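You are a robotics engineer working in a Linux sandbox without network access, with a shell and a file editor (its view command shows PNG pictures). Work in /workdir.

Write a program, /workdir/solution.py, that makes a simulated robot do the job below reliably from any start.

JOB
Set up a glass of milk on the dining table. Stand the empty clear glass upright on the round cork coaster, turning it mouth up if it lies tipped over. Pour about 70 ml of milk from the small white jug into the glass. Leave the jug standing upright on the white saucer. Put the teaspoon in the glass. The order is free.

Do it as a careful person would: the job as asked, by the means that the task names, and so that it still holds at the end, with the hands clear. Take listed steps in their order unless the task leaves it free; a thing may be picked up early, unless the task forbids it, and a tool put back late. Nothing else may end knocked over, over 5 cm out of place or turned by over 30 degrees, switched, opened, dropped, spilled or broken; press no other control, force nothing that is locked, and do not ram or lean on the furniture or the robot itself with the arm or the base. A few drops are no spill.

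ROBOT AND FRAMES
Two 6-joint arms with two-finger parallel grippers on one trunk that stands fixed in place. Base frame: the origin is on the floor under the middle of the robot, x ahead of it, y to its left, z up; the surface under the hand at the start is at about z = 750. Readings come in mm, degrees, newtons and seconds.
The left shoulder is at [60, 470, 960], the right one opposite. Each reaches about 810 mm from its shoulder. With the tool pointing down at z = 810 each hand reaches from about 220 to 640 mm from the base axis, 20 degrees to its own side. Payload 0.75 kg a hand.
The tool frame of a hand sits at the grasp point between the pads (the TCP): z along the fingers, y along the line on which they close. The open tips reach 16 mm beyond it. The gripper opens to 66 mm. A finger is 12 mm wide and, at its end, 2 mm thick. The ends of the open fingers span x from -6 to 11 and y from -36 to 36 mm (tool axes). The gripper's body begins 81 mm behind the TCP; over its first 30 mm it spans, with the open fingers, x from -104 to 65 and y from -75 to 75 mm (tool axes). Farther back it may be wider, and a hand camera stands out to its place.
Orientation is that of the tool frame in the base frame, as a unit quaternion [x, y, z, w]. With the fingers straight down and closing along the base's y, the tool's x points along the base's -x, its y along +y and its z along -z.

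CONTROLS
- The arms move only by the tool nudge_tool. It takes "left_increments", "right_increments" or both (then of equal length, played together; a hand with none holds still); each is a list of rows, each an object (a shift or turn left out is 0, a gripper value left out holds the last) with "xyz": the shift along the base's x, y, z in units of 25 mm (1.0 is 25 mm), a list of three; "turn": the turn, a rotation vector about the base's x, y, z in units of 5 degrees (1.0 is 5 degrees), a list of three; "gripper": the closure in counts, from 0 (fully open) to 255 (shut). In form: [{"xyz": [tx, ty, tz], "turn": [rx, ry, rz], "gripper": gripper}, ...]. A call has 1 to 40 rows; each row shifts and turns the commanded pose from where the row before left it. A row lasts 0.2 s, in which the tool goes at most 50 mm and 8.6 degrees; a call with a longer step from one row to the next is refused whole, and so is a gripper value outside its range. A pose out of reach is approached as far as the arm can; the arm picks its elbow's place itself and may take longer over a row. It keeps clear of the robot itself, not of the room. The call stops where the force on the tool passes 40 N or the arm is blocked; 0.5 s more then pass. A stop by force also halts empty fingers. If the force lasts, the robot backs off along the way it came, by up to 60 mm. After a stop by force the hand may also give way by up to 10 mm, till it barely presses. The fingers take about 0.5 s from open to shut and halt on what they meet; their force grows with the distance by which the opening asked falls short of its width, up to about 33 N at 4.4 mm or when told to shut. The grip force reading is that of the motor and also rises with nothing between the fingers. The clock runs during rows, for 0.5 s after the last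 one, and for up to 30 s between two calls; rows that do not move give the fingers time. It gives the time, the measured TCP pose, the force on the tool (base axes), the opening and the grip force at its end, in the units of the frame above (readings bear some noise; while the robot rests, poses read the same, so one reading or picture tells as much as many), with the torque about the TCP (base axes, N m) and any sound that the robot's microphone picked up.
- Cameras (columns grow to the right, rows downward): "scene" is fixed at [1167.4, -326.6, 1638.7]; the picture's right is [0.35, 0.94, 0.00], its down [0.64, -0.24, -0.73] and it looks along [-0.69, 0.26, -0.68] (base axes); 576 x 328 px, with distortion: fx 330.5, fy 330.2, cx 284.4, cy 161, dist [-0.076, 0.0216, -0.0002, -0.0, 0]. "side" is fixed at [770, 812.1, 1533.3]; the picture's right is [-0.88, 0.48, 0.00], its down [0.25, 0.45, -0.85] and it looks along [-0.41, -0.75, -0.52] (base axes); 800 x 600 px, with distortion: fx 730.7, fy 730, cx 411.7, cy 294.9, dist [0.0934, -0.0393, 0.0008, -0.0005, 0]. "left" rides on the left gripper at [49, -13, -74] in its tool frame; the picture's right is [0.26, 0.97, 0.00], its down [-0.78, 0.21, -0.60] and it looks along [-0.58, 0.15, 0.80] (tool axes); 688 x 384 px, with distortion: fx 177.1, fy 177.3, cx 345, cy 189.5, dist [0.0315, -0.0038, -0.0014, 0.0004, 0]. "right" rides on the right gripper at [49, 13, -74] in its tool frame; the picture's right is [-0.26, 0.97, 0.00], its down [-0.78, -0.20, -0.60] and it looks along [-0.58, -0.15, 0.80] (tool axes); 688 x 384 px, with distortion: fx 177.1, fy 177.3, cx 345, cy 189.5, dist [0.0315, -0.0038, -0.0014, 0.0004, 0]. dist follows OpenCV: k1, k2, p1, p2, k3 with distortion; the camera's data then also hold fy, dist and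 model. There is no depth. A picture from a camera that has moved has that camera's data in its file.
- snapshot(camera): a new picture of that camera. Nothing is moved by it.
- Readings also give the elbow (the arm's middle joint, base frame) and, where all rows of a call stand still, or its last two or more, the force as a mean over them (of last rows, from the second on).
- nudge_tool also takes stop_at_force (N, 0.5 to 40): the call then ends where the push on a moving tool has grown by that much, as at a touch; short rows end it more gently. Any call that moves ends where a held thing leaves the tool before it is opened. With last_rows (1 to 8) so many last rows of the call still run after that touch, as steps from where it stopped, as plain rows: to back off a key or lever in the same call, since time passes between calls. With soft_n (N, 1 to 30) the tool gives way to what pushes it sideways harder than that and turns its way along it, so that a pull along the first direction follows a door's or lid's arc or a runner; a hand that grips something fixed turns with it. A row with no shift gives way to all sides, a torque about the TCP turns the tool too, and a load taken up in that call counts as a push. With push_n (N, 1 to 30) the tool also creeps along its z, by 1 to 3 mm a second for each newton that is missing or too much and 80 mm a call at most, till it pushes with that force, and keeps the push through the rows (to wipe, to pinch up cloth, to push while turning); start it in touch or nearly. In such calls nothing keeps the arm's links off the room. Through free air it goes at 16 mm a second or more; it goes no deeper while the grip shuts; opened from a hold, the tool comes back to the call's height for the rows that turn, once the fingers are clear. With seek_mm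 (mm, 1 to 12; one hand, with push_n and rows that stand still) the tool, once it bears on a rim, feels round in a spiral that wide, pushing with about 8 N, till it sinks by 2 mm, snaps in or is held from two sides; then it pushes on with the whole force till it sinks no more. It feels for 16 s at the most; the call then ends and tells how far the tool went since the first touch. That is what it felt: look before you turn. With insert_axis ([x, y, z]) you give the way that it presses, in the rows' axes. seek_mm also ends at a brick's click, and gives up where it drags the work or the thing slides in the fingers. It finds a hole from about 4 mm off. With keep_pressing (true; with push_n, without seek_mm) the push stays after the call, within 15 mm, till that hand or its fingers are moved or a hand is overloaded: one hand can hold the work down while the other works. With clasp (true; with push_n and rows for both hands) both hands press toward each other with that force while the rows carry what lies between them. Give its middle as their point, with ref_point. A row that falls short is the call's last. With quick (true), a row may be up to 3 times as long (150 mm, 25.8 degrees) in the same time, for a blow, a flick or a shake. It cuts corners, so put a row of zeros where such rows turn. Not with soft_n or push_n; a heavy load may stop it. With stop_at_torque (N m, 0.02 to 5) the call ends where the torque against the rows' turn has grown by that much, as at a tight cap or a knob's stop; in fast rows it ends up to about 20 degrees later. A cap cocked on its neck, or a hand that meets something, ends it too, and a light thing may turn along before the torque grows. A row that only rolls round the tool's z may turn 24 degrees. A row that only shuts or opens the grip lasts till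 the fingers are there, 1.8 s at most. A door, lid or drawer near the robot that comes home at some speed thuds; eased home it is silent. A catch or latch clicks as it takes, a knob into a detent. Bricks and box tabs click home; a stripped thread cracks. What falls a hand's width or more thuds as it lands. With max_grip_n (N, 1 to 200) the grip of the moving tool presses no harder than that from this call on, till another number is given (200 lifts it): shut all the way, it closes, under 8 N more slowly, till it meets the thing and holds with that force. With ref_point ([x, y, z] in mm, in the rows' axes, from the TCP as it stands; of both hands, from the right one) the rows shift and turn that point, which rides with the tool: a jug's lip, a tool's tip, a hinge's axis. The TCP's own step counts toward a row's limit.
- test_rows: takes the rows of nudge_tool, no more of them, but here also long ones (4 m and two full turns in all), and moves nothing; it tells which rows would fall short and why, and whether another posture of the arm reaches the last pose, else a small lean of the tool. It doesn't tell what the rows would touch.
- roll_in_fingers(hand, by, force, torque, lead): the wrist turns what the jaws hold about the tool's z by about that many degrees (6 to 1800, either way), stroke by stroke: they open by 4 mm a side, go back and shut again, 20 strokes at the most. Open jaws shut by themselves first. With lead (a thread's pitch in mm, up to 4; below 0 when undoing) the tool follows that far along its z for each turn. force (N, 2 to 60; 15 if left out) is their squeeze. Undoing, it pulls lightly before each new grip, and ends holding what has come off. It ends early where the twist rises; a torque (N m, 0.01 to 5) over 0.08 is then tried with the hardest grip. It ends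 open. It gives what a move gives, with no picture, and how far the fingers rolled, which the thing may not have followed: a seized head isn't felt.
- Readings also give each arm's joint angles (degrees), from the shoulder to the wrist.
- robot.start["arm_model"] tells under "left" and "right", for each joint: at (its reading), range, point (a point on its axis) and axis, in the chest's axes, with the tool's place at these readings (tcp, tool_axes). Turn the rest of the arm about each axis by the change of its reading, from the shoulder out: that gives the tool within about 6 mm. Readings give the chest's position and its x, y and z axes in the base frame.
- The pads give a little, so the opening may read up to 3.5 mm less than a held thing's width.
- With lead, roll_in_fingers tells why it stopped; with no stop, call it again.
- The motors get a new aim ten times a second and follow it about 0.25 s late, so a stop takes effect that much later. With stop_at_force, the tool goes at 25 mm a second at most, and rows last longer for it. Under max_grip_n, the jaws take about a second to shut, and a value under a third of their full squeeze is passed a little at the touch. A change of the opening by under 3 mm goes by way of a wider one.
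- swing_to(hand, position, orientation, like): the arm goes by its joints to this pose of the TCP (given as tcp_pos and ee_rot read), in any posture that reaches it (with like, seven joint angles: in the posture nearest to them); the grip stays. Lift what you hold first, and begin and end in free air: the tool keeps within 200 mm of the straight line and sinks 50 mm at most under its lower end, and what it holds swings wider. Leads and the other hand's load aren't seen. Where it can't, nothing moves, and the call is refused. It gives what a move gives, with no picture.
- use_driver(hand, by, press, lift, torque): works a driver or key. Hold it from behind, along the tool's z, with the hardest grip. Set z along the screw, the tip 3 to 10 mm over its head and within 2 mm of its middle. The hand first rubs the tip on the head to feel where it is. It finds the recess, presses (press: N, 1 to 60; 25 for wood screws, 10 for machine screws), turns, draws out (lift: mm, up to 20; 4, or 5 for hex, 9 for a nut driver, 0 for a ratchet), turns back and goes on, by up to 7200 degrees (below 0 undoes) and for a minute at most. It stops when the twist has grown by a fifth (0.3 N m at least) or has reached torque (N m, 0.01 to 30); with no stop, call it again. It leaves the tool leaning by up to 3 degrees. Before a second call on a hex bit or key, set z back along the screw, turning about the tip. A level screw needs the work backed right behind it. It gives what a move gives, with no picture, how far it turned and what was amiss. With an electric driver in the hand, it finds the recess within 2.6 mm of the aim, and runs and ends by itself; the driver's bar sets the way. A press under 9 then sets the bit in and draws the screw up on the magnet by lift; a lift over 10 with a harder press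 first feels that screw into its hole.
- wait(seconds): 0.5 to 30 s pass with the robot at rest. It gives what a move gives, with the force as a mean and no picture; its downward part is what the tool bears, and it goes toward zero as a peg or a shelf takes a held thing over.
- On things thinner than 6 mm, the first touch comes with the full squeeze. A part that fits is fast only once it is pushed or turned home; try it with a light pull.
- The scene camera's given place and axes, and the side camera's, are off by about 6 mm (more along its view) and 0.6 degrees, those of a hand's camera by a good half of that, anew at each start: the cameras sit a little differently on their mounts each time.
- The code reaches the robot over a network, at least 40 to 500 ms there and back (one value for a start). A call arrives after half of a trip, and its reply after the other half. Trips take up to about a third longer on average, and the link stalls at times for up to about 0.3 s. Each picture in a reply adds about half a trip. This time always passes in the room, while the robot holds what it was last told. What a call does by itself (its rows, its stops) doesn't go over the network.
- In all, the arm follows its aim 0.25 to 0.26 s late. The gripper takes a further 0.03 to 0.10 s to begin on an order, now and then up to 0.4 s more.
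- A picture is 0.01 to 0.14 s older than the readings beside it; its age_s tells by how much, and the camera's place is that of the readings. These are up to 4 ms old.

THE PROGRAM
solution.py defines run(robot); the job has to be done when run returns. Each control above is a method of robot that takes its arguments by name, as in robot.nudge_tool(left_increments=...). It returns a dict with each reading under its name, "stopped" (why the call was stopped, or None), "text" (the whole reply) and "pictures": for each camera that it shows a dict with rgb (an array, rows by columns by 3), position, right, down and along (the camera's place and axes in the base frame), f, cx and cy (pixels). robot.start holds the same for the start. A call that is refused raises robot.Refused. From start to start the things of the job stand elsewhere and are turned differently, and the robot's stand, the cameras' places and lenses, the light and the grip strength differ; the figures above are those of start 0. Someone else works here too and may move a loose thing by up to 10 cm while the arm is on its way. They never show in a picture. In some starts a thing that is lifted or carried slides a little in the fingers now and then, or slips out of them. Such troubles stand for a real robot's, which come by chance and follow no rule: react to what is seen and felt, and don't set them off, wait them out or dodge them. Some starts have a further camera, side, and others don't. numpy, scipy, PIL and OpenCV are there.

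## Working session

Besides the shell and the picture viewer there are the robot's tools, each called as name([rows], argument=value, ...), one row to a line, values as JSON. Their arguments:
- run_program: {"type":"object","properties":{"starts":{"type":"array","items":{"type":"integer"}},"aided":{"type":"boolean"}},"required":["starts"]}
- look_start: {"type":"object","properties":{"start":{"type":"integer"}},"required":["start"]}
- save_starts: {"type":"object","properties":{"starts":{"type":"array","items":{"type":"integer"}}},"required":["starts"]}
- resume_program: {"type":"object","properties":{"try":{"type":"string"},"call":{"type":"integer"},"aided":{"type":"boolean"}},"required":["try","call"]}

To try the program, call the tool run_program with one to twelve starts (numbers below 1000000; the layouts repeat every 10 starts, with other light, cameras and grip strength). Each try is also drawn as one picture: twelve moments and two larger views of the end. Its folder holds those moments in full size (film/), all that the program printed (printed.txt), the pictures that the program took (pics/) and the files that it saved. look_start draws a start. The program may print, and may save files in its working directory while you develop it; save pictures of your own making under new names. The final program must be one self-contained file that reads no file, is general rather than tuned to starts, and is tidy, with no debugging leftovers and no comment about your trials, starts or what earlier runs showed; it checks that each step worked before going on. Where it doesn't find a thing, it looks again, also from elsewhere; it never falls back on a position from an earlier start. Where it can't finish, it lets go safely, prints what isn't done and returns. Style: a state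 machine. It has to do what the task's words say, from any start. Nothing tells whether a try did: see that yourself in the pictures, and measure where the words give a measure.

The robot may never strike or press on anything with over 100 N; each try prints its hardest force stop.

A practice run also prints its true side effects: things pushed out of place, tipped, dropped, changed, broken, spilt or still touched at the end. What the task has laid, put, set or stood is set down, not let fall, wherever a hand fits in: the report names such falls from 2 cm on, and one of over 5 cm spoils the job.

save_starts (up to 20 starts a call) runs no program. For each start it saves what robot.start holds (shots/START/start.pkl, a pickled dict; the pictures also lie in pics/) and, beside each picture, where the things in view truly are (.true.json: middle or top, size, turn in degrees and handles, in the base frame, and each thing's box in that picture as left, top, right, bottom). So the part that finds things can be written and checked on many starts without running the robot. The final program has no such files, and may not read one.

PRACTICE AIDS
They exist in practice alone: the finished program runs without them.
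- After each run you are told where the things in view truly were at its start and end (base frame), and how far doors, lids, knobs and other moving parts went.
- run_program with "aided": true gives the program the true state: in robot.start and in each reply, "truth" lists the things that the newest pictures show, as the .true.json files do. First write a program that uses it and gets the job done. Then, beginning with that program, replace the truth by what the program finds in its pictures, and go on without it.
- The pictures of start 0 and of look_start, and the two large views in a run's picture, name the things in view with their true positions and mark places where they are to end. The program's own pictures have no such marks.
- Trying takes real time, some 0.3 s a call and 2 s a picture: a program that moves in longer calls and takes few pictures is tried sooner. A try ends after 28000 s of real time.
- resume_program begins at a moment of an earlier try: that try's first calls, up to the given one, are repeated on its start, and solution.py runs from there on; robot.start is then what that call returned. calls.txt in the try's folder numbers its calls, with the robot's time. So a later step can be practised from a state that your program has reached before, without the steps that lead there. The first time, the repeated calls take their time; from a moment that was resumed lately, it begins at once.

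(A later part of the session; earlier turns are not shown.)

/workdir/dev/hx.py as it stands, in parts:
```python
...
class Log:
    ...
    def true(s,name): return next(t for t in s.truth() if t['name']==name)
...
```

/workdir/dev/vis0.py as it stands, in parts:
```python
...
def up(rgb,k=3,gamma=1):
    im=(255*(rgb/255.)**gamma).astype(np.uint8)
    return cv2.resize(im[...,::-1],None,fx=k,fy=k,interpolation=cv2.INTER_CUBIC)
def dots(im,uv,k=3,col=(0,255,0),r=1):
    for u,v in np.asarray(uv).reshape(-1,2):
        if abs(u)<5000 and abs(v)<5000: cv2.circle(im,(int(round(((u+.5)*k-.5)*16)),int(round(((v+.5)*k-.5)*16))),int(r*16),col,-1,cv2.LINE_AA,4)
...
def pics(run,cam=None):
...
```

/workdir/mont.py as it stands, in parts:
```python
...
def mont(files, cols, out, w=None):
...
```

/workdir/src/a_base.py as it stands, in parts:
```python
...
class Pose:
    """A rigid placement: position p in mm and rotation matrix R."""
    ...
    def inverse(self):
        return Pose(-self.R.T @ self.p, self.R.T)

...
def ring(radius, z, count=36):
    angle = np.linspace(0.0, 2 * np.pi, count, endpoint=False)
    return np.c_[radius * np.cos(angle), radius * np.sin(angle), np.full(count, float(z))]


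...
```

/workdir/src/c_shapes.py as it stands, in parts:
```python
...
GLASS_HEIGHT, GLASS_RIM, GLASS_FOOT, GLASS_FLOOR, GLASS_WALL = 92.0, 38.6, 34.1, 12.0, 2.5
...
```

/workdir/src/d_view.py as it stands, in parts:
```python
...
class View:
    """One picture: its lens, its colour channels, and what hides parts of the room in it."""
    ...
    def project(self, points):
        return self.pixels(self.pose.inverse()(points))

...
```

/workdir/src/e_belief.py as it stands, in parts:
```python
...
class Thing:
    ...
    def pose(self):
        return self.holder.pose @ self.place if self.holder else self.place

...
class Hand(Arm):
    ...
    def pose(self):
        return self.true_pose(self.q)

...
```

```bash
cd /workdir && cat runs/009_start6/notes.txt | cut -c1-200 | tail -150; cat dev/look.py dev/vis0.py mont.py
```

```text
[70 85s] look 17 open right [ 0.7  0.2 -0.   0.2  0.  -0.1] coaster 138 0.83 glass 227 0.52 spoon 44 0.89 tin 27 0.59
[70 85s]    TRUE tumbler [336.0, 4.0, 802.0] yaw 14.0 tilt 0 | est [340.3   4.6 802. ] yaw 176.8 tilt 0.0
[71 87s]    right err [-0.2 -0.  -1.   0.3  0.4  0. ] -> 0 [-0.2 -0.  -1.   0.3  0.4  0. ] bias [ 0.3 -0.6 -2.  -1.4  0.4  0.7] w 24.9 0.1
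[72 87s] look 18  right [-0.3 -0.1 -0.8 -0.  -0.2  0.1] coaster 127 0.84 glass 180 0.58 spoon 55 0.93 tin 111 0.87
[74 92s]    right err [ 3.5  3.1  5.6  0.2 -0.5 -0.3] -> 0 [ 3.5  3.1  5.6  0.2 -0.5 -0.3] bias [ 0.3 -0.9 -0.3 -1.1 -0.4  0.3] w 65.7 0.1
[75 92s] look 19 up right [-0.9  0.3  0.2 -0.1 -0.1  0.1] saucer 21 1.00 coaster 82 0.88 glass 125 0.38 spoon 20 1.00 tin 171 0.80
[75 92s] swing right [ 28.7  -3.5 105.5   2.   80.2  29.3] 40.77715571677058
[76 96s]    right err [ 0.2 -3.3  5.3 -0.1 -1.7  0.4] -> 0 [ 0.2 -3.3  5.3 -0.1 -1.7  0.4] bias [ 0.2  0.5 -0.8 -0.2  0.2  0.5] w 65.7 0.1
[76 96s] swing left [ -47.9    1.3  134.4 -112.7   19.9  126.3] 5.931341293283712
[77 98s]    left err [-0.6  1.7  0.4 -0.1 -0.2 -0.1] -> 0 [-0.6  1.7  0.4 -0.1 -0.2 -0.1] bias [-0.4 -0.3 -0.7  0.1 -0.7 -0.4] w 65.8 0.0
[78 98s] look 20 up left [ 1.6 -0.7 -0.1  0.1  0.4 -0.1] saucer 46 1.00 coaster 66 0.77 jug 66 0.64 glass 153 0.58 spoon 138 0.78 tin 62 0.31
[78 98s] (-42, 1) 25.869370388002316 24
[78 98s] swing right [  31.7   12.2  101.4   -2.8   73.3 -122.4] 43.631760919752395
[80 105s]    right err [-1.8 -0.7 -2.2 -1.2  2.1 -0.5] -> 1 [ 0.4  0.6 -1.1  0.   0.1  0.6] bias [ 0.3 -1.1  0.6 -0.4 -2.2  0.7] w 65.7 0.0
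[81 105s] look 21 jug right [-0.1  0.  -1.7 -0.6  0.3  0.3] saucer 92 1.00 jug 238 0.89 spoon 56 0.88 tin 68 0.78
[87 111s]    right err [-1.1 -0.3  3.3  0.1 -0.3 -0.2] -> 4 [-0.4 -0.1  0.6 -0.   0.1 -0.1] bias [ 0.3 -0.7  0.3 -0.7 -2.1  0.4] w 27.9 0.0
[88 111s] look 22 jug right [-0.3 -0.1 -0.2 -0.1 -0.   0.1] saucer 101 1.00 jug 264 0.92 spoon 31 0.87 tin 40 0.78
[94 117s]    right err [-0.1  1.2  2.3 -0.  -0.3  0.4] -> 5 [ 0.8  0.   0.7  0.1 -0.2  0.1] bias [ 0.2 -0.6  0.3 -0.5 -2.1  0.8] w 27.9 0.0
[96 119s]    right err [ 0.4 -1.1  1.4 -0.1 -0.4 -0. ] -> 1 [-0.5 -0.2 -0.5  0.2  0.2 -0.5] bias [ 0.3 -0.3 -0.  -0.5 -1.9  0.4] w 27.9 0.0
[97 119s] look 23 jug right [-0.2  0.4 -0.3 -0.2 -0.   0.1] saucer 118 1.00 jug 304 0.97
[97 119s]    TRUE milk jug [362.0, -296.0, 800.0] yaw 108.0 tilt 0 | est [ 366.9 -295.   799.5] yaw 108.3 tilt 0.0
[98 121s]    right err [-0.1  0.4 -0.3  0.3  0.4 -0.4] -> 0 [-0.1  0.4 -0.3  0.3  0.4 -0.4] bias [ 0.3 -0.3 -0.  -0.5 -1.9  0.4] w 4.8 33.3
[99 121s] look 24 held right [-0.3 -0.1 -0.1  0.   0.  -0. ] saucer 117 1.00 jug 235 0.91
[99 121s]    TRUE milk jug [363.0, -295.0, 801.0] yaw 110.0 tilt 2 | est [ 367.7 -294.7  800.2] yaw 110.4 tilt 2.5
[99 121s] [ 4.  23.7 91.7] [-2.4 -0.2 -2.2]
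[102 124s]    right err [-0.9 -1.3 -6.2 -0.4  1.1 -0.2] -> 2 [-0.  -0.4  0.5 -0.  -0.2  0.2] bias [ 0.4 -1.2  0.3 -0.4 -2.1  0.8] w 4.7 33.3
[103 124s] look 25 held right [ 0.1 -0.  -0.1 -0.   0.   0.1] saucer 108 1.00 jug 241 0.86 tin 25 0.80
[103 124s]    TRUE milk jug [364.0, -297.0, 827.0] yaw 111.0 tilt 4 | est [ 368.2 -296.4  827. ] yaw 111.7 tilt 4.5
[103 124s] [ 4.1 26.3 90.7] [-4.4 -0.2 -2.6]
[103 124s] swing right [ 36.4  27.   86.2   2.6  69.3 -17.8] 39.00027021681699
[105 129s]    right err [-1.1 -0.6 -0.7  1.3 -1.2 -0.1] -> 1 [ 0.6  0.7 -1.   0.   0.1 -0.4] bias [ 0.5 -0.3 -1.7 -0.9  0.5  0.8] w 4.7 32.5
[106 129s] look 26 held right [ 1.  -0.7 -0.8 -0.1  0.3 -0.1] saucer 162 1.00 coaster 74 0.64 jug 244 1.00 glass 225 0.41
[106 129s]    TRUE milk jug [416.0, -169.0, 839.0] yaw 9.0 tilt 0 | est [ 419.6 -167.4  839.1] yaw 9.4 tilt 0.7
[106 129s] [ 4.2 26.6 90.6] [-4.7 -0.1 -2.8]
[108 134s]    right err [-3.3  0.2 -2.6  0.   0.2  0.3] -> 1 [-0.2  0.5 -0.7  0.1 -0.1  0.1] bias [ 0.3 -0.1 -2.6 -1.   1.3  0.8] w 4.7 32.2
[109 134s] look 27 held right [-0.8 -0.   0.2  0.2 -0.2 -0. ] saucer 87 1.00 coaster 109 0.75 jug 240 1.00 glass 177 0.54 tin 116 0.63
[109 134s]    TRUE milk jug [458.0, -42.0, 852.0] yaw 10.0 tilt 25 | est [460.4 -40.1 852.2] yaw 10.1 tilt 25.1
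[109 134s] [ 4.3 27.  90.4] [-5.  -0.1 -2.8]
[111 137s]    right err [-1.1 -1.3 -3.1  0.   0.3 -0.4] -> 1 [-0.3 -0.2 -0.6 -0.3 -0.   0.3] bias [ 0.2 -0.1 -3.2 -1.   1.4  0.5] w 4.7 33.0
[112 137s] look 28 held right [-0.9  0.2  0.7 -0.1  0.   0. ] jug 240 0.98 spoon 5 0.80 tin 168 0.57
[112 137s]    TRUE milk jug [462.0, 24.0, 875.0] yaw 10.0 tilt 35 | est [463.5  26.1 875.4] yaw 10.5 tilt 34.7
[112 137s] [ 4.3 27.3 90.4] [-5.2 -0.  -2.8]
[113 137s] look 29 pour left [-0.1  0.3  0.6  0.   0.1  0.1] saucer 41 1.00 coaster 66 0.83 jug 155 0.79 glass 152 0.59 spoon 136 0.76
[115 141s]    right err [ 1.7  3.7 -1.8 -0.1 -0.1  0.2] -> 1 [-0.4  0.2 -0.6 -0.  -0.   0.1] bias [ 0.2 -0.9 -2.2 -1.   1.3  0.8] w 4.7 33.5
[116 141s] look 30 held right [ 1.7 -0.8  0.3  0.2  0.2  0.1] coaster 11 0.00 jug 243 1.00 glass 120 0.93 spoon 8 0.50 tin 143 0.50
[116 141s]    TRUE milk jug [427.0, 19.0, 881.0] yaw 10.0 tilt 40 | est [430.7  19.2 881.3] yaw 10.4 tilt 39.5
[116 141s] [ 4.4 27.5 90.4] [-5.3 -0.  -2.6]
[117 141s] look 31 pour left [0.2 0.3 0.4 0.  0.1 0.1] saucer 20 1.00 coaster 66 0.77 jug 160 0.64 glass 151 0.61 spoon 134 0.79 tin 27 0.15
[118 143s]    right err [ 0.5 -0.1  1.   0.3 -0.1 -0.1] -> 0 [ 0.5 -0.1  1.   0.3 -0.1 -0.1] bias [ 0.3 -0.8 -2.2 -0.9  1.5  0.6] w 4.7 32.9
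[120 146s] look 32 pour left [-0.2 -0.2 -0.2  0.  -0.  -0. ] saucer 19 1.00 coaster 67 0.84 jug 172 0.58 glass 150 0.57 spoon 135 0.78 tin 28 0.11
[121 146s] look 33 held right [-0.3 -0.6  0.3 -0.   0.1  0.1] jug 241 0.99 glass 135 0.88 spoon 8 0.75 tin 144 0.49
[121 146s]    TRUE milk jug [426.0, 19.0, 885.0] yaw 10.0 tilt 44 | est [429.2  19.5 886. ] yaw 10.0 tilt 43.9
[121 146s] [ 4.5 27.6 90.4] [-5.4  0.1 -2.6]
[121 146s] tilt 44 {'centre': [336.0, 4.0, 802.0], 'tilt': 0}
[122 148s]    right err [-0.1  0.7  1.9  0.4 -0.2 -0.3] -> 0 [-0.1  0.7  1.9  0.4 -0.2 -0.3] bias [ 0.2 -0.7 -2.1 -0.8  1.3  0.1] w 4.7 33.1
[124 150s] look 34 pour left [ 0.1 -0.5 -0.2  0.  -0.   0. ] saucer 18 1.00 coaster 66 0.74 jug 178 0.40 glass 151 0.60 spoon 135 0.83 tin 28 0.18
[125 150s] look 35 held right [-0.2 -0.3  0.1 -0.   0.1  0.1] jug 242 0.99 glass 133 0.89 spoon 9 0.78 tin 137 0.45
[125 150s]    TRUE milk jug [426.0, 21.0, 888.0] yaw 9.0 tilt 48 | est [428.4  20.5 889.1] yaw 9.3 tilt 47.1
[125 150s] [ 4.6 27.7 90.4] [-5.5  0.1 -2.5]
[125 150s] tilt 47 {'centre': [336.0, 4.0, 802.0], 'tilt': 0}
[126 152s]    right err [ 0.3 -0.5  0.4  0.  -0.3  0.3] -> 0 [ 0.3 -0.5  0.4  0.  -0.3  0.3] bias [ 0.2 -0.7 -2.6 -0.1  1.7 -0.2] w 4.7 33.1
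[128 155s] look 36 pour left [ 0.1 -0.4 -0.   0.   0.   0. ] saucer 17 1.00 coaster 66 0.74 jug 177 0.46 glass 151 0.58 spoon 136 0.86 tin 29 0.14
[129 155s] look 37 held right [-0.3 -0.1  0.2 -0.   0.   0. ] jug 241 0.97 glass 131 0.93 spoon 11 1.00 tin 128 0.40
[129 155s]    TRUE milk jug [425.0, 20.0, 888.0] yaw 10.0 tilt 51 | est [428.   20.2 889.1] yaw 10.1 tilt 50.2
[129 155s] [ 4.6 27.8 90.4] [-5.5  0.1 -2.4]
[129 155s] tilt 50 {'centre': [336.0, 4.0, 802.0], 'tilt': 0}
[132 158s]    right err [ 0.7  0.6  3.7  0.2 -0.1 -0.1] -> 2 [-1.  -0.6 -0.  -0.2  0.  -0.1] bias [ 0.2 -0.3 -2.2 -0.3  0.9 -0.1] w 4.7 32.8
[134 161s] look 38 pour left [ 0.3  0.1  0.2 -0.   0.1  0. ] saucer 16 1.00 coaster 64 0.77 jug 183 0.44 glass 150 0.61 spoon 135 0.83 tin 31 0.19
[135 161s] look 39 held right [-0.3  0.  -0.1  0.   0.  -0. ] jug 239 0.93 glass 122 0.96 spoon 12 0.92 tin 122 0.36
[135 161s]    TRUE milk jug [424.0, 19.0, 888.0] yaw 10.0 tilt 53 | est [426.5  19.2 888.4] yaw 10.1 tilt 52.7
[135 161s] [ 4.7 27.9 90.4] [-5.6  0.2 -2.3]
[135 161s] tilt 53 {'centre': [336.0, 4.0, 802.0], 'tilt': 0}
[136 163s]    right err [ 0.   1.  -0.7  0.1  0.1  0.2] -> 0 [ 0.   1.  -0.7  0.1  0.1  0.2] bias [ 0.2 -0.4 -2.  -0.4  1.1 -0. ] w 4.7 32.8
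[138 165s] look 40 pour left [ 0.1  0.1  0.2  0.   0.  -0. ] saucer 16 1.00 coaster 64 0.75 jug 185 0.43 glass 150 0.62 spoon 134 0.81 tin 31 0.29
[139 165s] look 41 held right [-0.1 -0.2 -0.   0.  -0.  -0. ] jug 241 0.88 glass 120 0.97 spoon 17 0.94 tin 114 0.22
[139 165s]    TRUE milk jug [424.0, 20.0, 889.0] yaw 11.0 tilt 56 | est [426.5  20.  889. ] yaw 10.0 tilt 55.7
[139 165s] [ 4.9 28.  90.4] [-5.7  0.2 -2.2]
[139 165s] tilt 56 {'centre': [336.0, 4.0, 802.0], 'tilt': 0}
[140 167s]    right err [-0.9  1.   0.4  0.1 -0.1  0.2] -> 0 [-0.9  1.   0.4  0.1 -0.1  0.2] bias [ 0.  -0.3 -2.1 -0.2  1.2 -0.2] w 4.7 32.5
[142 170s] look 42 pour left [-0.1 -0.5 -0.1 -0.   0.   0. ] saucer 15 1.00 coaster 63 0.79 jug 188 0.45 glass 150 0.53 spoon 135 0.87 tin 35 0.29
[143 170s] look 43 held right [-0.2 -0.2  0.   0.  -0.  -0. ] jug 242 0.82 glass 123 0.97 spoon 24 0.96 tin 102 0.10
[143 170s]    TRUE milk jug [422.0, 20.0, 893.0] yaw 11.0 tilt 59 | est [424.6  20.2 893.1] yaw 10.3 tilt 59.1
[143 170s] [ 5.  28.1 90.4] [-5.7  0.2 -2.2]
[143 170s] tilt 59 {'centre': [336.0, 4.0, 802.0], 'tilt': 0}
[144 172s]    right err [ 0.6 -0.6 -1.   0.  -0.   0.3] -> 0 [ 0.6 -0.6 -1.   0.  -0.   0.3] bias [ 0.2 -0.2 -2.5  0.3  1.7 -0.5] w 4.6 33.3
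[146 174s] look 44 pour left [-0.1 -0.3 -0.3  0.  -0.   0. ] saucer 16 1.00 coaster 63 0.51 jug 187 0.34 glass 150 0.56 spoon 135 0.86 tin 38 0.37
[147 174s] look 45 held right [-0.2 -0.1  0.1  0.1 -0.  -0. ] jug 239 0.78 spoon 30 0.83 tin 95 0.08
[147 174s]    TRUE milk jug [422.0, 19.0, 896.0] yaw 11.0 tilt 62 | est [424.5  18.6 896.5] yaw 10.5 tilt 62.0
[147 174s] [ 5.  28.2 90.4] [-5.7  0.3 -2.2]
[147 174s] tilt 62 {'centre': [336.0, 4.0, 802.0], 'tilt': 0}
[149 177s]    right err [ 0.5 -0.2  2.9  0.1 -0.2 -0.3] -> 1 [ 0.2  0.1  0.7 -0.1 -0.1 -0.3] bias [ 0.2 -0.2 -1.9 -0.2  0.9  0. ] w 4.6 33.2
[151 180s] look 46 pour left [ 0.1 -0.   0.1  0.   0.   0. ] saucer 18 1.00 coaster 63 0.51 jug 186 0.28 glass 150 0.59 spoon 135 0.86 tin 42 0.38
[152 180s] look 47 held right [-0.  -0.3  0.2  0.  -0.  -0.1] jug 239 0.72 spoon 42 0.95 tin 87 0.07
[152 180s]    TRUE milk jug [420.0, 19.0, 900.0] yaw 12.0 tilt 65 | est [423.2  18.5 900.4] yaw 10.5 tilt 65.1
[152 180s] [ 5.  28.2 90.4] [-5.8  0.4 -2.2]
[152 180s] tilt 65 {'centre': [336.0, 4.0, 802.0], 'tilt': 0}
[153 181s]    right err [-1.4  1.6 -0.3  0.3  0.2  0.5] -> 0 [-1.4  1.6 -0.3  0.3  0.2  0.5] bias [ 0.1 -0.1 -2.1 -0.1  1.4 -0.3] w 4.6 33.3
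[155 184s] look 48 pour left [ 0.  -0.2 -0.1  0.   0.   0. ] saucer 16 1.00 coaster 63 0.49 jug 192 0.26 glass 150 0.58 spoon 135 0.85 tin 43 0.56
[156 184s] look 49 held right [-0.1 -0.1 -0.1  0.   0.  -0. ] jug 238 0.67 spoon 49 0.94 tin 79 0.03
[156 184s]    TRUE milk jug [416.0, 20.0, 903.0] yaw 12.0 tilt 68 | est [419.2  20.3 902.8] yaw 10.0 tilt 67.7
[156 184s] [ 5.  28.4 90.4] [-6.   0.4 -2.1]
[156 184s] tilt 68 {'centre': [336.0, 4.0, 802.0], 'tilt': 0}
[157 186s]    right err [ 0.2 -0.4 -0.8 -0.  -0.1  0.1] -> 0 [ 0.2 -0.4 -0.8 -0.  -0.1  0.1] bias [ 0.2 -0.1 -2.3  0.2  1.5 -0.5] w 4.6 32.7
[159 188s] look 50 pour left [ 0.1 -0.2 -0.2  0.  -0.  -0. ] saucer 19 0.95 coaster 63 0.49 jug 191 0.21 glass 151 0.58 spoon 136 0.86 tin 44 0.45
[160 188s] look 51 held right [-0.1 -0.5 -0.2 -0.1  0.  -0. ] jug 238 0.49 spoon 67 0.87 tin 71 0.03
[160 188s]    TRUE milk jug [417.0, 18.0, 907.0] yaw 12.0 tilt 71 | est [419.9  17.3 907.3] yaw 10.4 tilt 70.9
[160 188s] [ 4.8 28.5 90.5] [-6.   0.3 -1.9]
[160 188s] tilt 71 {'centre': [336.0, 4.0, 802.0], 'tilt': 0}
[161 190s]    right err [-1.   1.2  1.7  0.2 -0.3 -0.1] -> 0 [-1.   1.2  1.7  0.2 -0.3 -0.1] bias [-0.1 -0.2 -2.   0.2  1.1 -0.5] w 4.6 33.0
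[163 193s] look 52 pour left [-0.1 -0.1  0.1  0.   0.   0. ] saucer 23 1.00 coaster 63 0.49 jug 196 0.14 glass 151 0.55 spoon 136 0.87 tin 46 0.48
[164 193s] look 53 held right [-0.1  0.1  0.1 -0.1 -0.   0.1] jug 239 0.21 spoon 67 0.88 tin 59 0.00
[164 193s]    TRUE milk jug [414.0, 19.0, 913.0] yaw 12.0 tilt 74 | est [417.   19.3 912.7] yaw 9.5 tilt 74.2
[164 193s] [ 4.8 28.5 90.7] [-6.   0.4 -1.7]
[164 193s] tilt 74 {'centre': [336.0, 4.0, 802.0], 'tilt': 0}
[165 195s]    right err [ 0.2 -0.3 -0.3 -0.2 -0.   0. ] -> 0 [ 0.2 -0.3 -0.3 -0.2 -0.   0. ] bias [-0.  -0.2 -2.   0.2  1.1 -0.4] w 4.6 33.0
[167 197s] look 54 pour left [ 0.  -0.   0.2  0.   0.   0. ] saucer 22 1.00 coaster 63 0.48 jug 198 0.16 glass 151 0.57 spoon 136 0.84 tin 47 0.49
[168 197s] look 55 held right [-0.  -0.1  0.2 -0.  -0.   0. ] jug 235 0.20 spoon 61 0.87 tin 52 0.00
[168 197s]    TRUE milk jug [413.0, 17.0, 914.0] yaw 15.0 tilt 77 | est [416.5  17.2 913.7] yaw 11.1 tilt 76.7
[168 197s] [ 5.  28.5 90.8] [-6.1  0.7 -1.5]
[168 197s] tilt 77 {'centre': [336.0, 4.0, 802.0], 'tilt': 0}
[174 205s]    right err [-1.7 -1.9 -3.4 -0.2  0.6 -0.2] -> 5 [ 0.8 -1.6 -1.2 -0.2  0.5 -0.2] bias [ 0.3 -0.3 -2.8 -0.6  1.4  0.5] w 4.6 33.1
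[175 205s] look 56 pour left [-0.2  0.2 -0.2 -0.  -0.  -0. ] saucer 18 1.00 coaster 63 0.51 jug 167 0.66 glass 151 0.61 spoon 136 0.83 tin 28 0.14
[181 211s]    right err [-2.3 -0.5  1.3  0.2 -0.1 -0.1] -> 5 [ 0.1  1.3  0.1  0.3 -0.2 -0.1] bias [ 0.1 -0.2 -2.7 -0.8  1.6  0.1] w 4.6 32.8
[185 216s]    right err [ 1.7  0.3 -3.1 -0.5  0.2  0. ] -> 3 [ 0.  -0.5  0.5 -0.2 -0.2  0.1] bias [ 0.3 -0.8 -2.1 -0.8  1.2  0.5] w 4.6 32.9
[188 220s]    right err [ 1.6  0.9  3.8  0.2 -0.1  0.1] -> 2 [-0.4  0.1  0.3  0.1  0.  -0.1] bias [ 0.4 -0.4 -1.4 -0.9  0.6  0.8] w 4.6 32.8
[189 220s] look 57 held right [-0.1  0.1 -1.3 -0.1  0.3  0.1] saucer 176 1.00 coaster 72 0.39 jug 240 1.00 glass 219 0.42
[189 220s]    TRUE milk jug [413.0, -169.0, 838.0] yaw 10.0 tilt 1 | est [ 416.6 -167.2  838.7] yaw 10.3 tilt 0.8
[189 220s] [ 5.6 26.7 90.6] [-4.8  0.8 -1.9]
[189 220s] swing right [ 29.2  19.6  98.5   2.5  63.3 -26.1] 46.4168633381598
[190 222s]    right err [ 0.9  0.5  0.1  0.   0.5 -0.1] -> 0 [ 0.9  0.5  0.1  0.   0.5 -0.1] bias [ 0.5 -0.8 -0.8 -1.2 -0.   0.9] w 4.6 32.9
[192 226s]    right err [-3.7 -1.2 -3.  -0.2  0.5 -0.3] -> 1 [ 0.5  0.2 -0.2 -0.1  0.   0.1] bias [ 0.4 -0.6 -1.7 -1.1  0.2  0.6] w 4.0 33.5
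[193 226s] look 58 held right [-0.5 -1.8 -1.1 -0.5 -0.3  0.1] saucer 129 0.98 coaster 71 0.68 jug 235 0.37 glass 44 0.52
[193 226s]    TRUE milk jug [562.0, -272.0, 830.0] yaw 9.0 tilt 4 | est [ 566.9 -271.3  834. ] yaw 8.4 tilt 1.2
[193 226s] [ 5.6 23.1 90.2] [-4.3 -0.3  0. ]
[199 232s]    right err [ 2.6 -0.1 -0.6  0.  -0.3 -0. ] -> 5 [ 0.1  1.4  1.9 -0.  -0.2  0.2] bias [ 0.5 -1.1 -1.6 -0.7  0.1  0.9] w 4.0 32.6
[204 236s]     down low 5.2 lag 0.5 [ 1.7 -0.8  0.5  0.1 -0.4 -0. ] [-2.5, -1.8, 2.9]
[205 237s]     down low 5.5 lag 3.7 [ 1.2 -0.7  3.7  0.1 -0.2 -0. ] [-6.9, -3.5, 5.0]
[206 238s]     down low 5.1 lag 6.5 [ 1.8 -0.5  6.5  0.1 -0.5  0.1] [9.0, 1.6, 10.6]
[207 239s]     down low 4.0 lag 8.7 [ 2.9 -1.1  8.7  0.3 -0.8 -0. ] [16.2, 3.1, 12.7]
[208 239s]     down low 3.6 lag 11.4 [ 3.6 -1.3 11.4  0.3 -0.9 -0. ] [13.5, 1.8, 14.3]
[209 240s]     down low 3.0 lag 13.9 [ 4.1 -1.6 13.9  0.4 -1.1 -0. ] [16.0, 2.4, 17.0]
[210 240s] look 59 down right [-0.3 -0.7 -0.1 -0.1 -0.1 -0. ] saucer 116 0.97 coaster 52 0.71 jug 231 0.29 glass 23 0.48
[210 240s]    TRUE milk jug [563.0, -267.0, 806.0] yaw 11.0 tilt 1 | est [ 569.4 -266.8  807.2] yaw 9.3 tilt 1.1
[211 242s]    right err [ 0.5  1.7  3.8  0.3 -0.3  0. ] -> 0 [ 0.5  1.7  3.8  0.3 -0.3  0. ] bias [ 0.6 -0.6 -1.7 -0.8  0.3  1.1] w 27.4 0.0
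[212 242s] look 60 open right [ 0.  -0.6 -0.4  0.1 -0.1  0. ] saucer 120 0.94 coaster 51 0.71 jug 286 0.97 glass 21 0.57
[212 242s]    TRUE milk jug [562.0, -267.0, 806.0] yaw 11.0 tilt 0 | est [ 567.2 -266.   805.5] yaw 11.4 tilt 0.0
[214 246s]    right err [ 0.1  0.4  1.8  0.  -0.2 -0.7] -> 1 [-0.1 -0.2  0.8  0.2  0.3  0. ] bias [ 0.6 -0.5 -1.4 -1.2 -0.   0.5] w 27.4 0.1
[215 246s] look 61  right [-0.6 -0.3 -0.7  0.   0.  -0.1] saucer 134 0.99 coaster 98 0.56 jug 248 0.82 glass 129 0.29
[215 246s]    TRUE milk jug [562.0, -267.0, 806.0] yaw 11.0 tilt 0 | est [ 567.4 -266.   805.5] yaw 11.3 tilt 0.0
[216 246s] look 62 pour left [-0.  -0.  -0.1 -0.   0.  -0. ] saucer 34 1.00 coaster 63 0.46 jug 79 0.53 glass 150 0.66 spoon 138 0.85 tin 65 0.20
import sys; sys.path[:0]=['/workdir/dev','/workdir']
from vis0 import *; from mont import mont
# close crops of one named thing over logged pictures
def crops(runs,name,n=12,size=70,out='/workdir/viz/a.png',cols=4,gamma=.6,px=480,cams=('left','right')):
    C=[]
    for run in runs:
        for p in pics('/workdir/runs/'+run,cams):
            t=[t for t in p['truth'] or [] if t['name']==name]
            if not t: continue
            c=np.array(t[0].get('centre',t[0].get('top')),float); d=np.linalg.norm(c-p['position']); uv=proj(p,c)
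            if (c-p['position'])@p['along']<50 or not(40<uv[0]<650 and 25<uv[1]<(300 if 300<uv[0]<420 else 140)): continue
            C.append((d,p,uv,(c-p['position'])@p['along']))
    C.sort(key=lambda c:c[0]); ims=[]
    for d,p,uv,z in C[:n]:
        r=size*p['f']/z; M=np.array([[px/2/r,0,px/2-uv[0]*px/2/r],[0,px/2/r,px/2-uv[1]*px/2/r]])
        im=cv2.warpAffine(up(p['rgb'],1,gamma),M,(px,px),flags=cv2.INTER_CUBIC); cv2.putText(im,'%d'%d,(5,15),0,.5,(0,255,0)); ims.append(im)
    mont(ims,cols,out)
if __name__=='__main__': crops(sys.argv[2:],sys.argv[1],size=85)
import numpy as np, cv2
from scipy.spatial.transform import Rotation as Rot
def camR(p):
    R=np.array([p['right'],p['down'],p['along']],float).T
    u,_,v=np.linalg.svd(R); return u@v
def proj(p,X,R=None,t=None):
    R=camR(p) if R is None else R; t=np.array(p['position'],float) if t is None else t
    c=(np.asarray(X,float)-t)@R
    x=c[...,0]/c[...,2]; y=c[...,1]/c[...,2]; k1,k2,p1,p2,k3=p['dist']; r2=x*x+y*y
    g=1+r2*(k1+r2*(k2+r2*k3))
    return np.stack([p['f']*(x*g+2*p1*x*y+p2*(r2+2*x*x))+p['cx'],p['fy']*(y*g+p1*(r2+2*y*y)+2*p2*x*y)+p['cy']],-1)
def rays(p,uv,R=None):
    R=camR(p) if R is None else R
    K=np.array([[p['f'],0,p['cx']],[0,p['fy'],p['cy']],[0,0,1]])
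    n=cv2.undistortPointsIter(np.asarray(uv,float).reshape(-1,1,2),K,np.array(p['dist'],float),None,None,(3,30,1e-9)).reshape(-1,2)
    return np.c_[n,np.ones(len(n))]@R.T
def circle(c,r,n=90,ax=(0,0,1)):
    ax=np.array(ax,float); ax/=np.linalg.norm(ax); a=np.cross(ax,[1,0,0] if abs(ax[0])<.9 else [0,1,0]); a/=np.linalg.norm(a); b=np.cross(ax,a)
    t=np.linspace(0,2*np.pi,n,endpoint=False)[:,None]
    return np.array(c,float)+r*(np.cos(t)*a+np.sin(t)*b)
def up(rgb,k=3,gamma=1):
    im=(255*(rgb/255.)**gamma).astype(np.uint8)
    return cv2.resize(im[...,::-1],None,fx=k,fy=k,interpolation=cv2.INTER_CUBIC)
def dots(im,uv,k=3,col=(0,255,0),r=1):
    for u,v in np.asarray(uv).reshape(-1,2):
        if abs(u)<5000 and abs(v)<5000: cv2.circle(im,(int(round(((u+.5)*k-.5)*16)),int(round(((v+.5)*k-.5)*16))),int(r*16),col,-1,cv2.LINE_AA,4)
def ortho(p,o,ex,ey,xr,yr,s=5,R=None,t=None,grid=10,gamma=.8):
    xs=np.arange(xr[0],xr[1],1/s); ys=np.arange(yr[1],yr[0],-1/s)
    X=np.array(o,float)+xs[None,:,None]*np.array(ex,float)+ys[:,None,None]*np.array(ey,float)
    uv=proj(p,X,R,t).astype(np.float32)
    im=cv2.remap((255*(p['rgb'][...,::-1]/255.)**gamma).astype(np.uint8),uv[...,0],uv[...,1],cv2.INTER_CUBIC)
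    if grid:
        o2=im.copy()
        for x in np.arange(np.ceil(xr[0]/grid)*grid,xr[1],grid):
            u=int((x-xr[0])*s); cv2.line(o2,(u,0),(u,len(ys)),(0,255,0) if x else (0,0,255)); cv2.putText(im,'%d'%x,(u,12),0,.35,(0,255,255))
        for y in np.arange(np.ceil(yr[0]/grid)*grid,yr[1],grid):
            v=int((yr[1]-y)*s); cv2.line(o2,(0,v),(len(xs),v),(0,255,0) if y else (0,0,255)); cv2.putText(im,'%d'%y,(0,v),0,.35,(0,255,255))
        im=cv2.addWeighted(im,.7,o2,.3,0)
    return im
def pics(run,cam=None):
    import pickle
    L=pickle.load(open(run+'/log.pkl','rb')); out=[]; last=None
    for tag,rep,cmd in L:
        if 'left_tcp_pos' in rep: last=rep
        for c,p in rep.get('pictures',{}).items():
            if cam is None or c in cam: out.append(dict(p,cam=c,tag=tag,read=last,truth=rep.get('truth')))
    return out
import sys, cv2, numpy as np
def mont(files, cols, out, w=None):
    ims=[cv2.imread(f) if isinstance(f,str) else f for f in files]
    if w: ims=[cv2.resize(i,(w,int(i.shape[0]*w/i.shape[1])),interpolation=cv2.INTER_AREA if w<i.shape[1] else cv2.INTER_CUBIC) for i in ims]
    H=max(i.shape[0] for i in ims); W=max(i.shape[1] for i in ims)
    rows=(len(ims)+cols-1)//cols
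    o=np.zeros((rows*H,cols*W,3),np.uint8)
    for k,i in enumerate(ims):
        r,c=divmod(k,cols); o[r*H:r*H+i.shape[0],c*W:c*W+i.shape[1]]=i
    cv2.imwrite(out,o)
if __name__=='__main__':
    mont(sys.argv[4:],int(sys.argv[2]),sys.argv[1],int(sys.argv[3]) or None)
```

```bash
cd /workdir && cat > /tmp/a.py <<'E'
import pickle,numpy as np,glob
for f in sorted(glob.glob('/workdir/runs/*/log.pkl')):
    L=pickle.load(open(f,'rb'))
    for s in('left','right'):
        D=np.array([(r[s+'_joint angles'][3],np.linalg.norm(r[s+'_wrist_force'])) for t,r,c in L if s+'_wrist_force' in r])
        print(f.split('/')[-2],s,' '.join('%d:%s'%(a,'%.0f'%D[(D[:,0]>=a)&(D[:,0]<a+10),1].max() if ((D[:,0]>=a)&(D[:,0]<a+10)).any() else '-') for a in range(10,150,10)))
E
python /tmp/a.py
cat > /tmp/b.py <<'E'
exec(open('/workdir/dev/off.py').read())
P=[p for p in pics('/workdir/runs/009_start6',('left',)) if p['tag']=='pour']
print(len(P))
ims=[up(p['rgb'][20:200,200:440],2,.8) for p in P]
mont(ims,4,'/workdir/viz/a.png')
E
python /tmp/b.py
```

```text
002_start1 left 10:- 20:- 30:- 40:- 50:- 60:- 70:- 80:3 90:- 100:- 110:- 120:- 130:- 140:-
002_start1 right 10:- 20:- 30:- 40:- 50:1 60:- 70:19 80:- 90:15 100:7 110:- 120:14 130:6 140:-
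003_start1 left 10:- 20:- 30:- 40:- 50:- 60:- 70:- 80:1 90:- 100:- 110:- 120:13 130:- 140:-
003_start1 right 10:- 20:- 30:- 40:- 50:13 60:- 70:21 80:26 90:- 100:- 110:- 120:- 130:- 140:-
004_start1 left 10:- 20:- 30:- 40:- 50:- 60:- 70:- 80:1 90:- 100:- 110:- 120:13 130:- 140:-
004_start1 right 10:- 20:- 30:- 40:26 50:13 60:9 70:23 80:35 90:- 100:18 110:- 120:- 130:- 140:-
005_start1 left 10:- 20:29 30:- 40:- 50:29 60:24 70:23 80:19 90:6 100:15 110:16 120:- 130:- 140:-
005_start1 right 10:- 20:- 30:31 40:26 50:28 60:26 70:22 80:21 90:16 100:16 110:- 120:- 130:- 140:-
005_start24 left 10:- 20:- 30:- 40:31 50:30 60:26 70:21 80:19 90:19 100:17 110:15 120:16 130:15 140:-
005_start24 right 10:- 20:- 30:- 40:- 50:27 60:24 70:21 80:19 90:18 100:15 110:15 120:16 130:- 140:-
005_start36 left 10:20 20:31 30:- 40:28 50:- 60:20 70:20 80:17 90:15 100:16 110:14 120:11 130:12 140:-
005_start36 right 10:- 20:33 30:- 40:- 50:- 60:23 70:23 80:15 90:19 100:17 110:16 120:15 130:- 140:-
006_start6 left 10:- 20:- 30:- 40:- 50:- 60:- 70:17 80:1 90:- 100:15 110:- 120:- 130:- 140:-
006_start6 right 10:- 20:- 30:- 40:- 50:2 60:- 70:- 80:17 90:15 100:15 110:15 120:- 130:- 140:-
007_start6 left 10:- 20:- 30:- 40:- 50:- 60:- 70:17 80:1 90:- 100:15 110:5 120:- 130:- 140:-
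007_start6 right 10:- 20:- 30:40 40:37 50:2 60:- 70:- 80:17 90:21 100:18 110:16 120:- 130:- 140:-
008_start6 left 10:- 20:- 30:- 40:- 50:25 60:- 70:16 80:1 90:16 100:16 110:15 120:- 130:13 140:-
008_start6 right 10:- 20:- 30:- 40:29 50:31 60:- 70:25 80:20 90:15 100:22 110:15 120:- 130:- 140:-
009_start16 left 10:- 20:- 30:- 40:- 50:- 60:- 70:16 80:1 90:- 100:15 110:5 120:- 130:- 140:-
009_start16 right 10:- 20:- 30:37 40:31 50:- 60:- 70:2 80:17 90:16 100:22 110:16 120:- 130:- 140:-
009_start6 left 10:- 20:- 30:- 40:- 50:- 60:- 70:17 80:1 90:- 100:15 110:5 120:- 130:13 140:-
009_start6 right 10:- 20:- 30:33 40:9 50:35 60:27 70:28 80:25 90:20 100:23 110:16 120:- 130:- 140:-
16
```

View /workdir/viz/a.png

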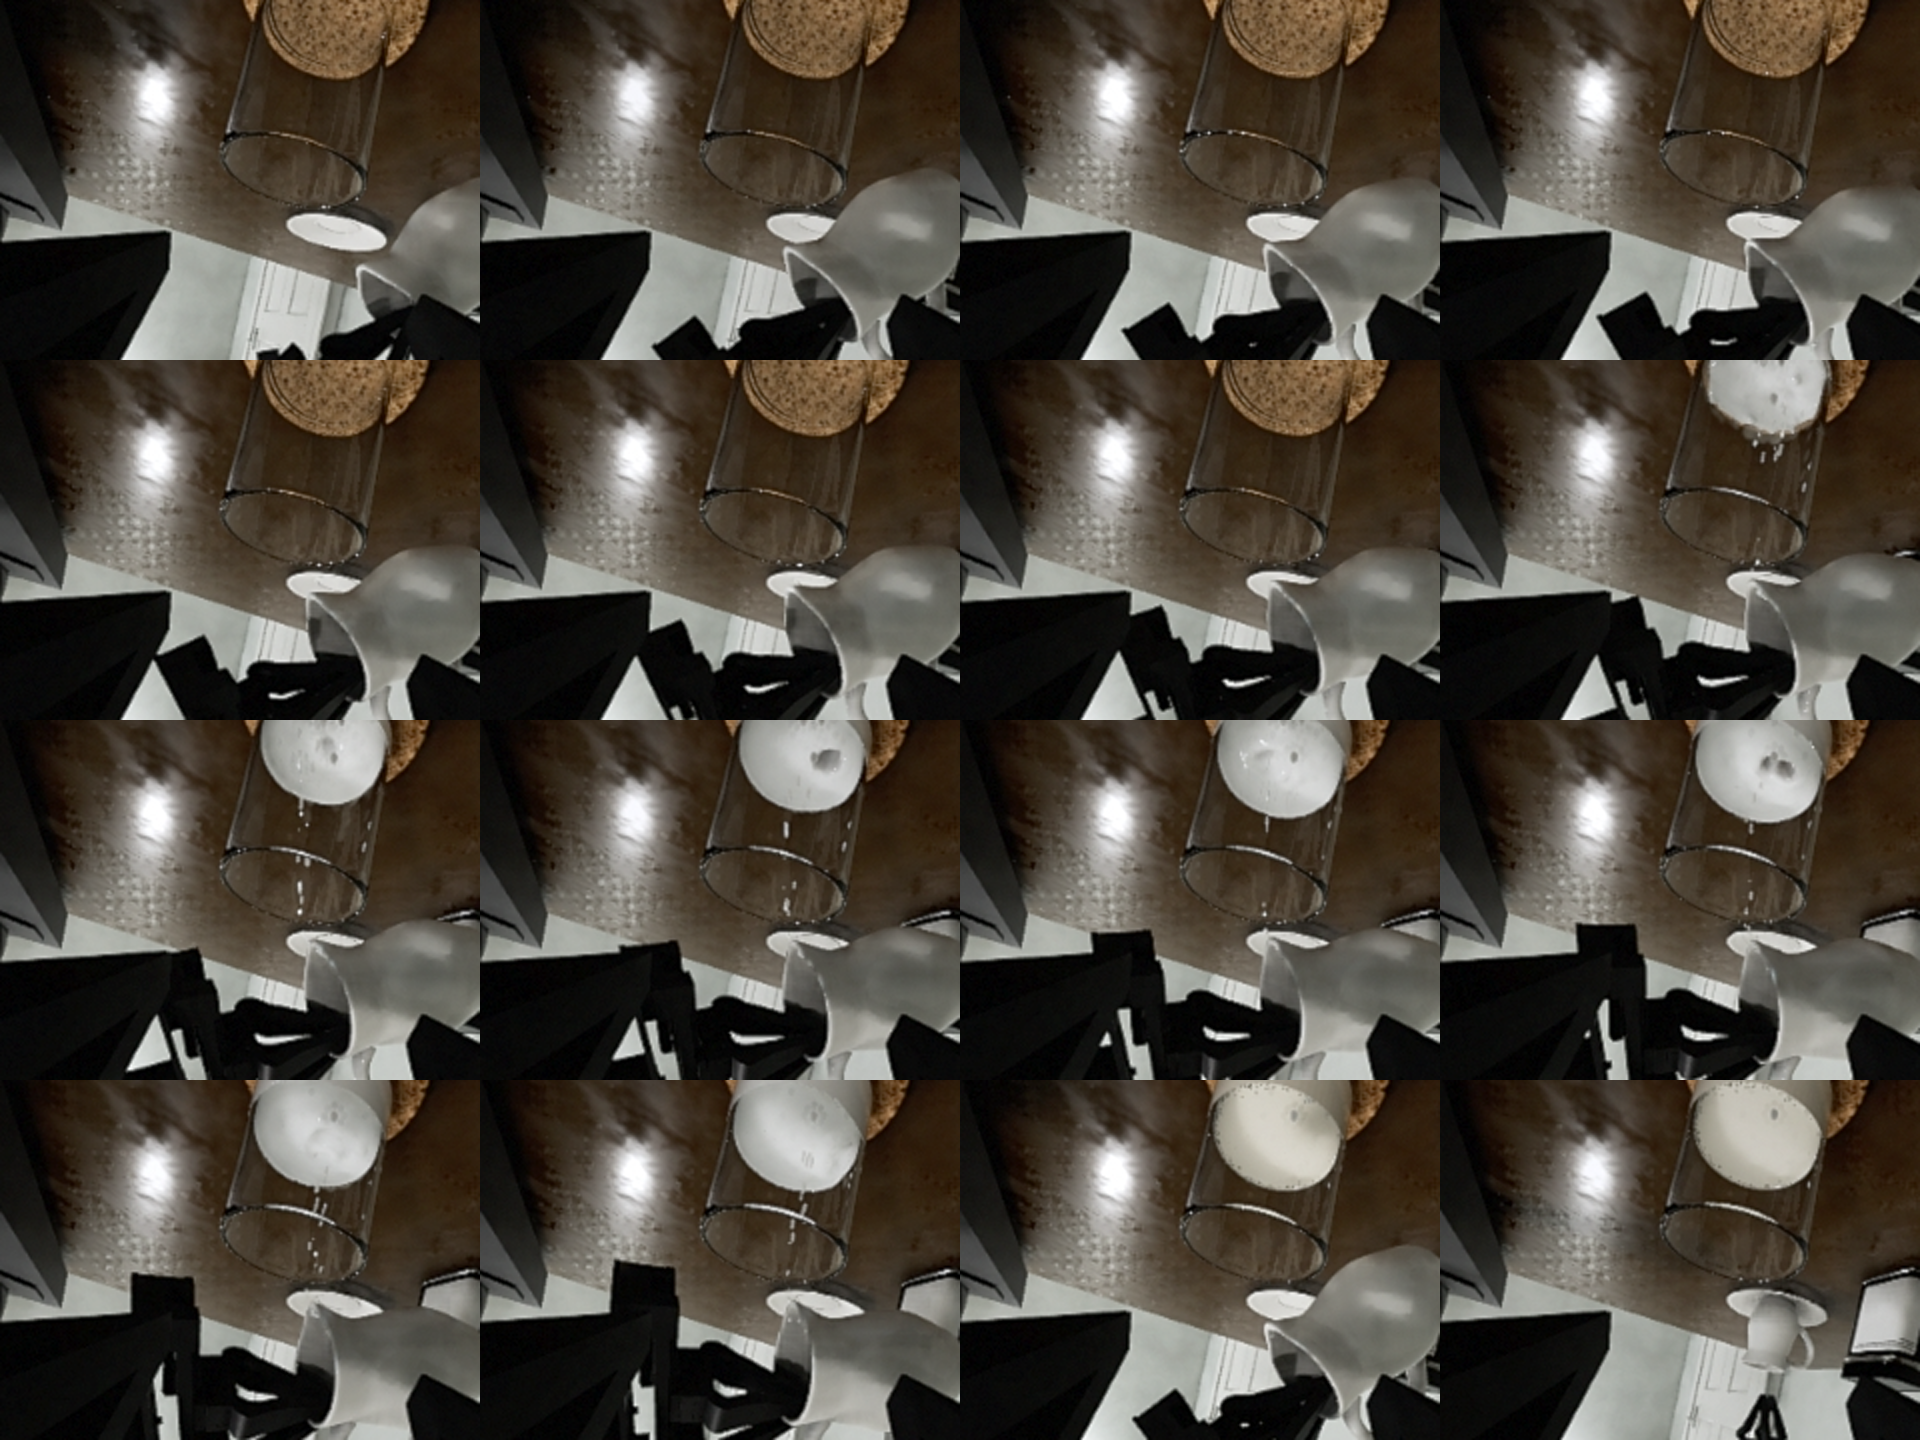

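```bash
cd /workdir && cat > /tmp/b.py <<'E'
exec(open('/workdir/dev/off.py').read())
L=pickle.load(open('/workdir/runs/009_start6/log.pkl','rb'))
class C: pass
def view_of(r,c):
    cam=list(r['pictures'])[0]; k=C(); k.eye=Pose(*c['eye']); k.width=None; k.mount=Pose(*c['mount']); return View(r['pictures'][cam],k),{n:Pose(*p) for n,p in c['poses'].items()}
V=[view_of(r,c) for t,r,c in L if t=='pour' and c['call']=='snapshot' and 'left' in r['pictures']]
ims=[]
for i in (6,7,8,10,13,15):
    v,P=V[i]; G=P['glass']
    k=7; im=up(v.rgb,k,.8)
    for z,col in ((0,(0,0,255)),(10,(0,255,0)),(20,(255,0,0)),(30,(0,255,255)),(92,(0,0,255))):
        r=GLASS_FOOT+(GLASS_RIM-GLASS_FOOT)*z/92-(2.5 if 0<z<92 else 0)
        dots(im,v.project(G(ring(r,z,40))),k,col,1.2)
    ims.append(im[0:130*k,300*k:390*k+200])
    print(G.inverse()(v.pose.p))
mont(ims,3,'/workdir/viz/a.png',660)
E
python /tmp/b.py; python - <<'E'
import json
print([t for t in json.load(open('/workdir/shots/0/pics/000_scene.true.json')) if 'tumbler' in str(t)] if 1 else '')
E
ls /workdir/shots/0/pics; cat runs/009_start6/printed.txt | tail
```

```text
[  88.28 -173.98  178.31]
[  88.23 -173.67  178.32]
[  88.34 -173.45  178.08]
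[  88.43 -173.33  178.3 ]
[  88.46 -173.2   178.59]
[  88.56 -173.26  178.54]
[]
000_left.json
000_left.png
000_left.true.json
000_right.json
000_right.png
000_right.true.json
000_scene.json
000_scene.png
000_scene.true.json
000_side.json
000_side.png
000_side.true.json
```

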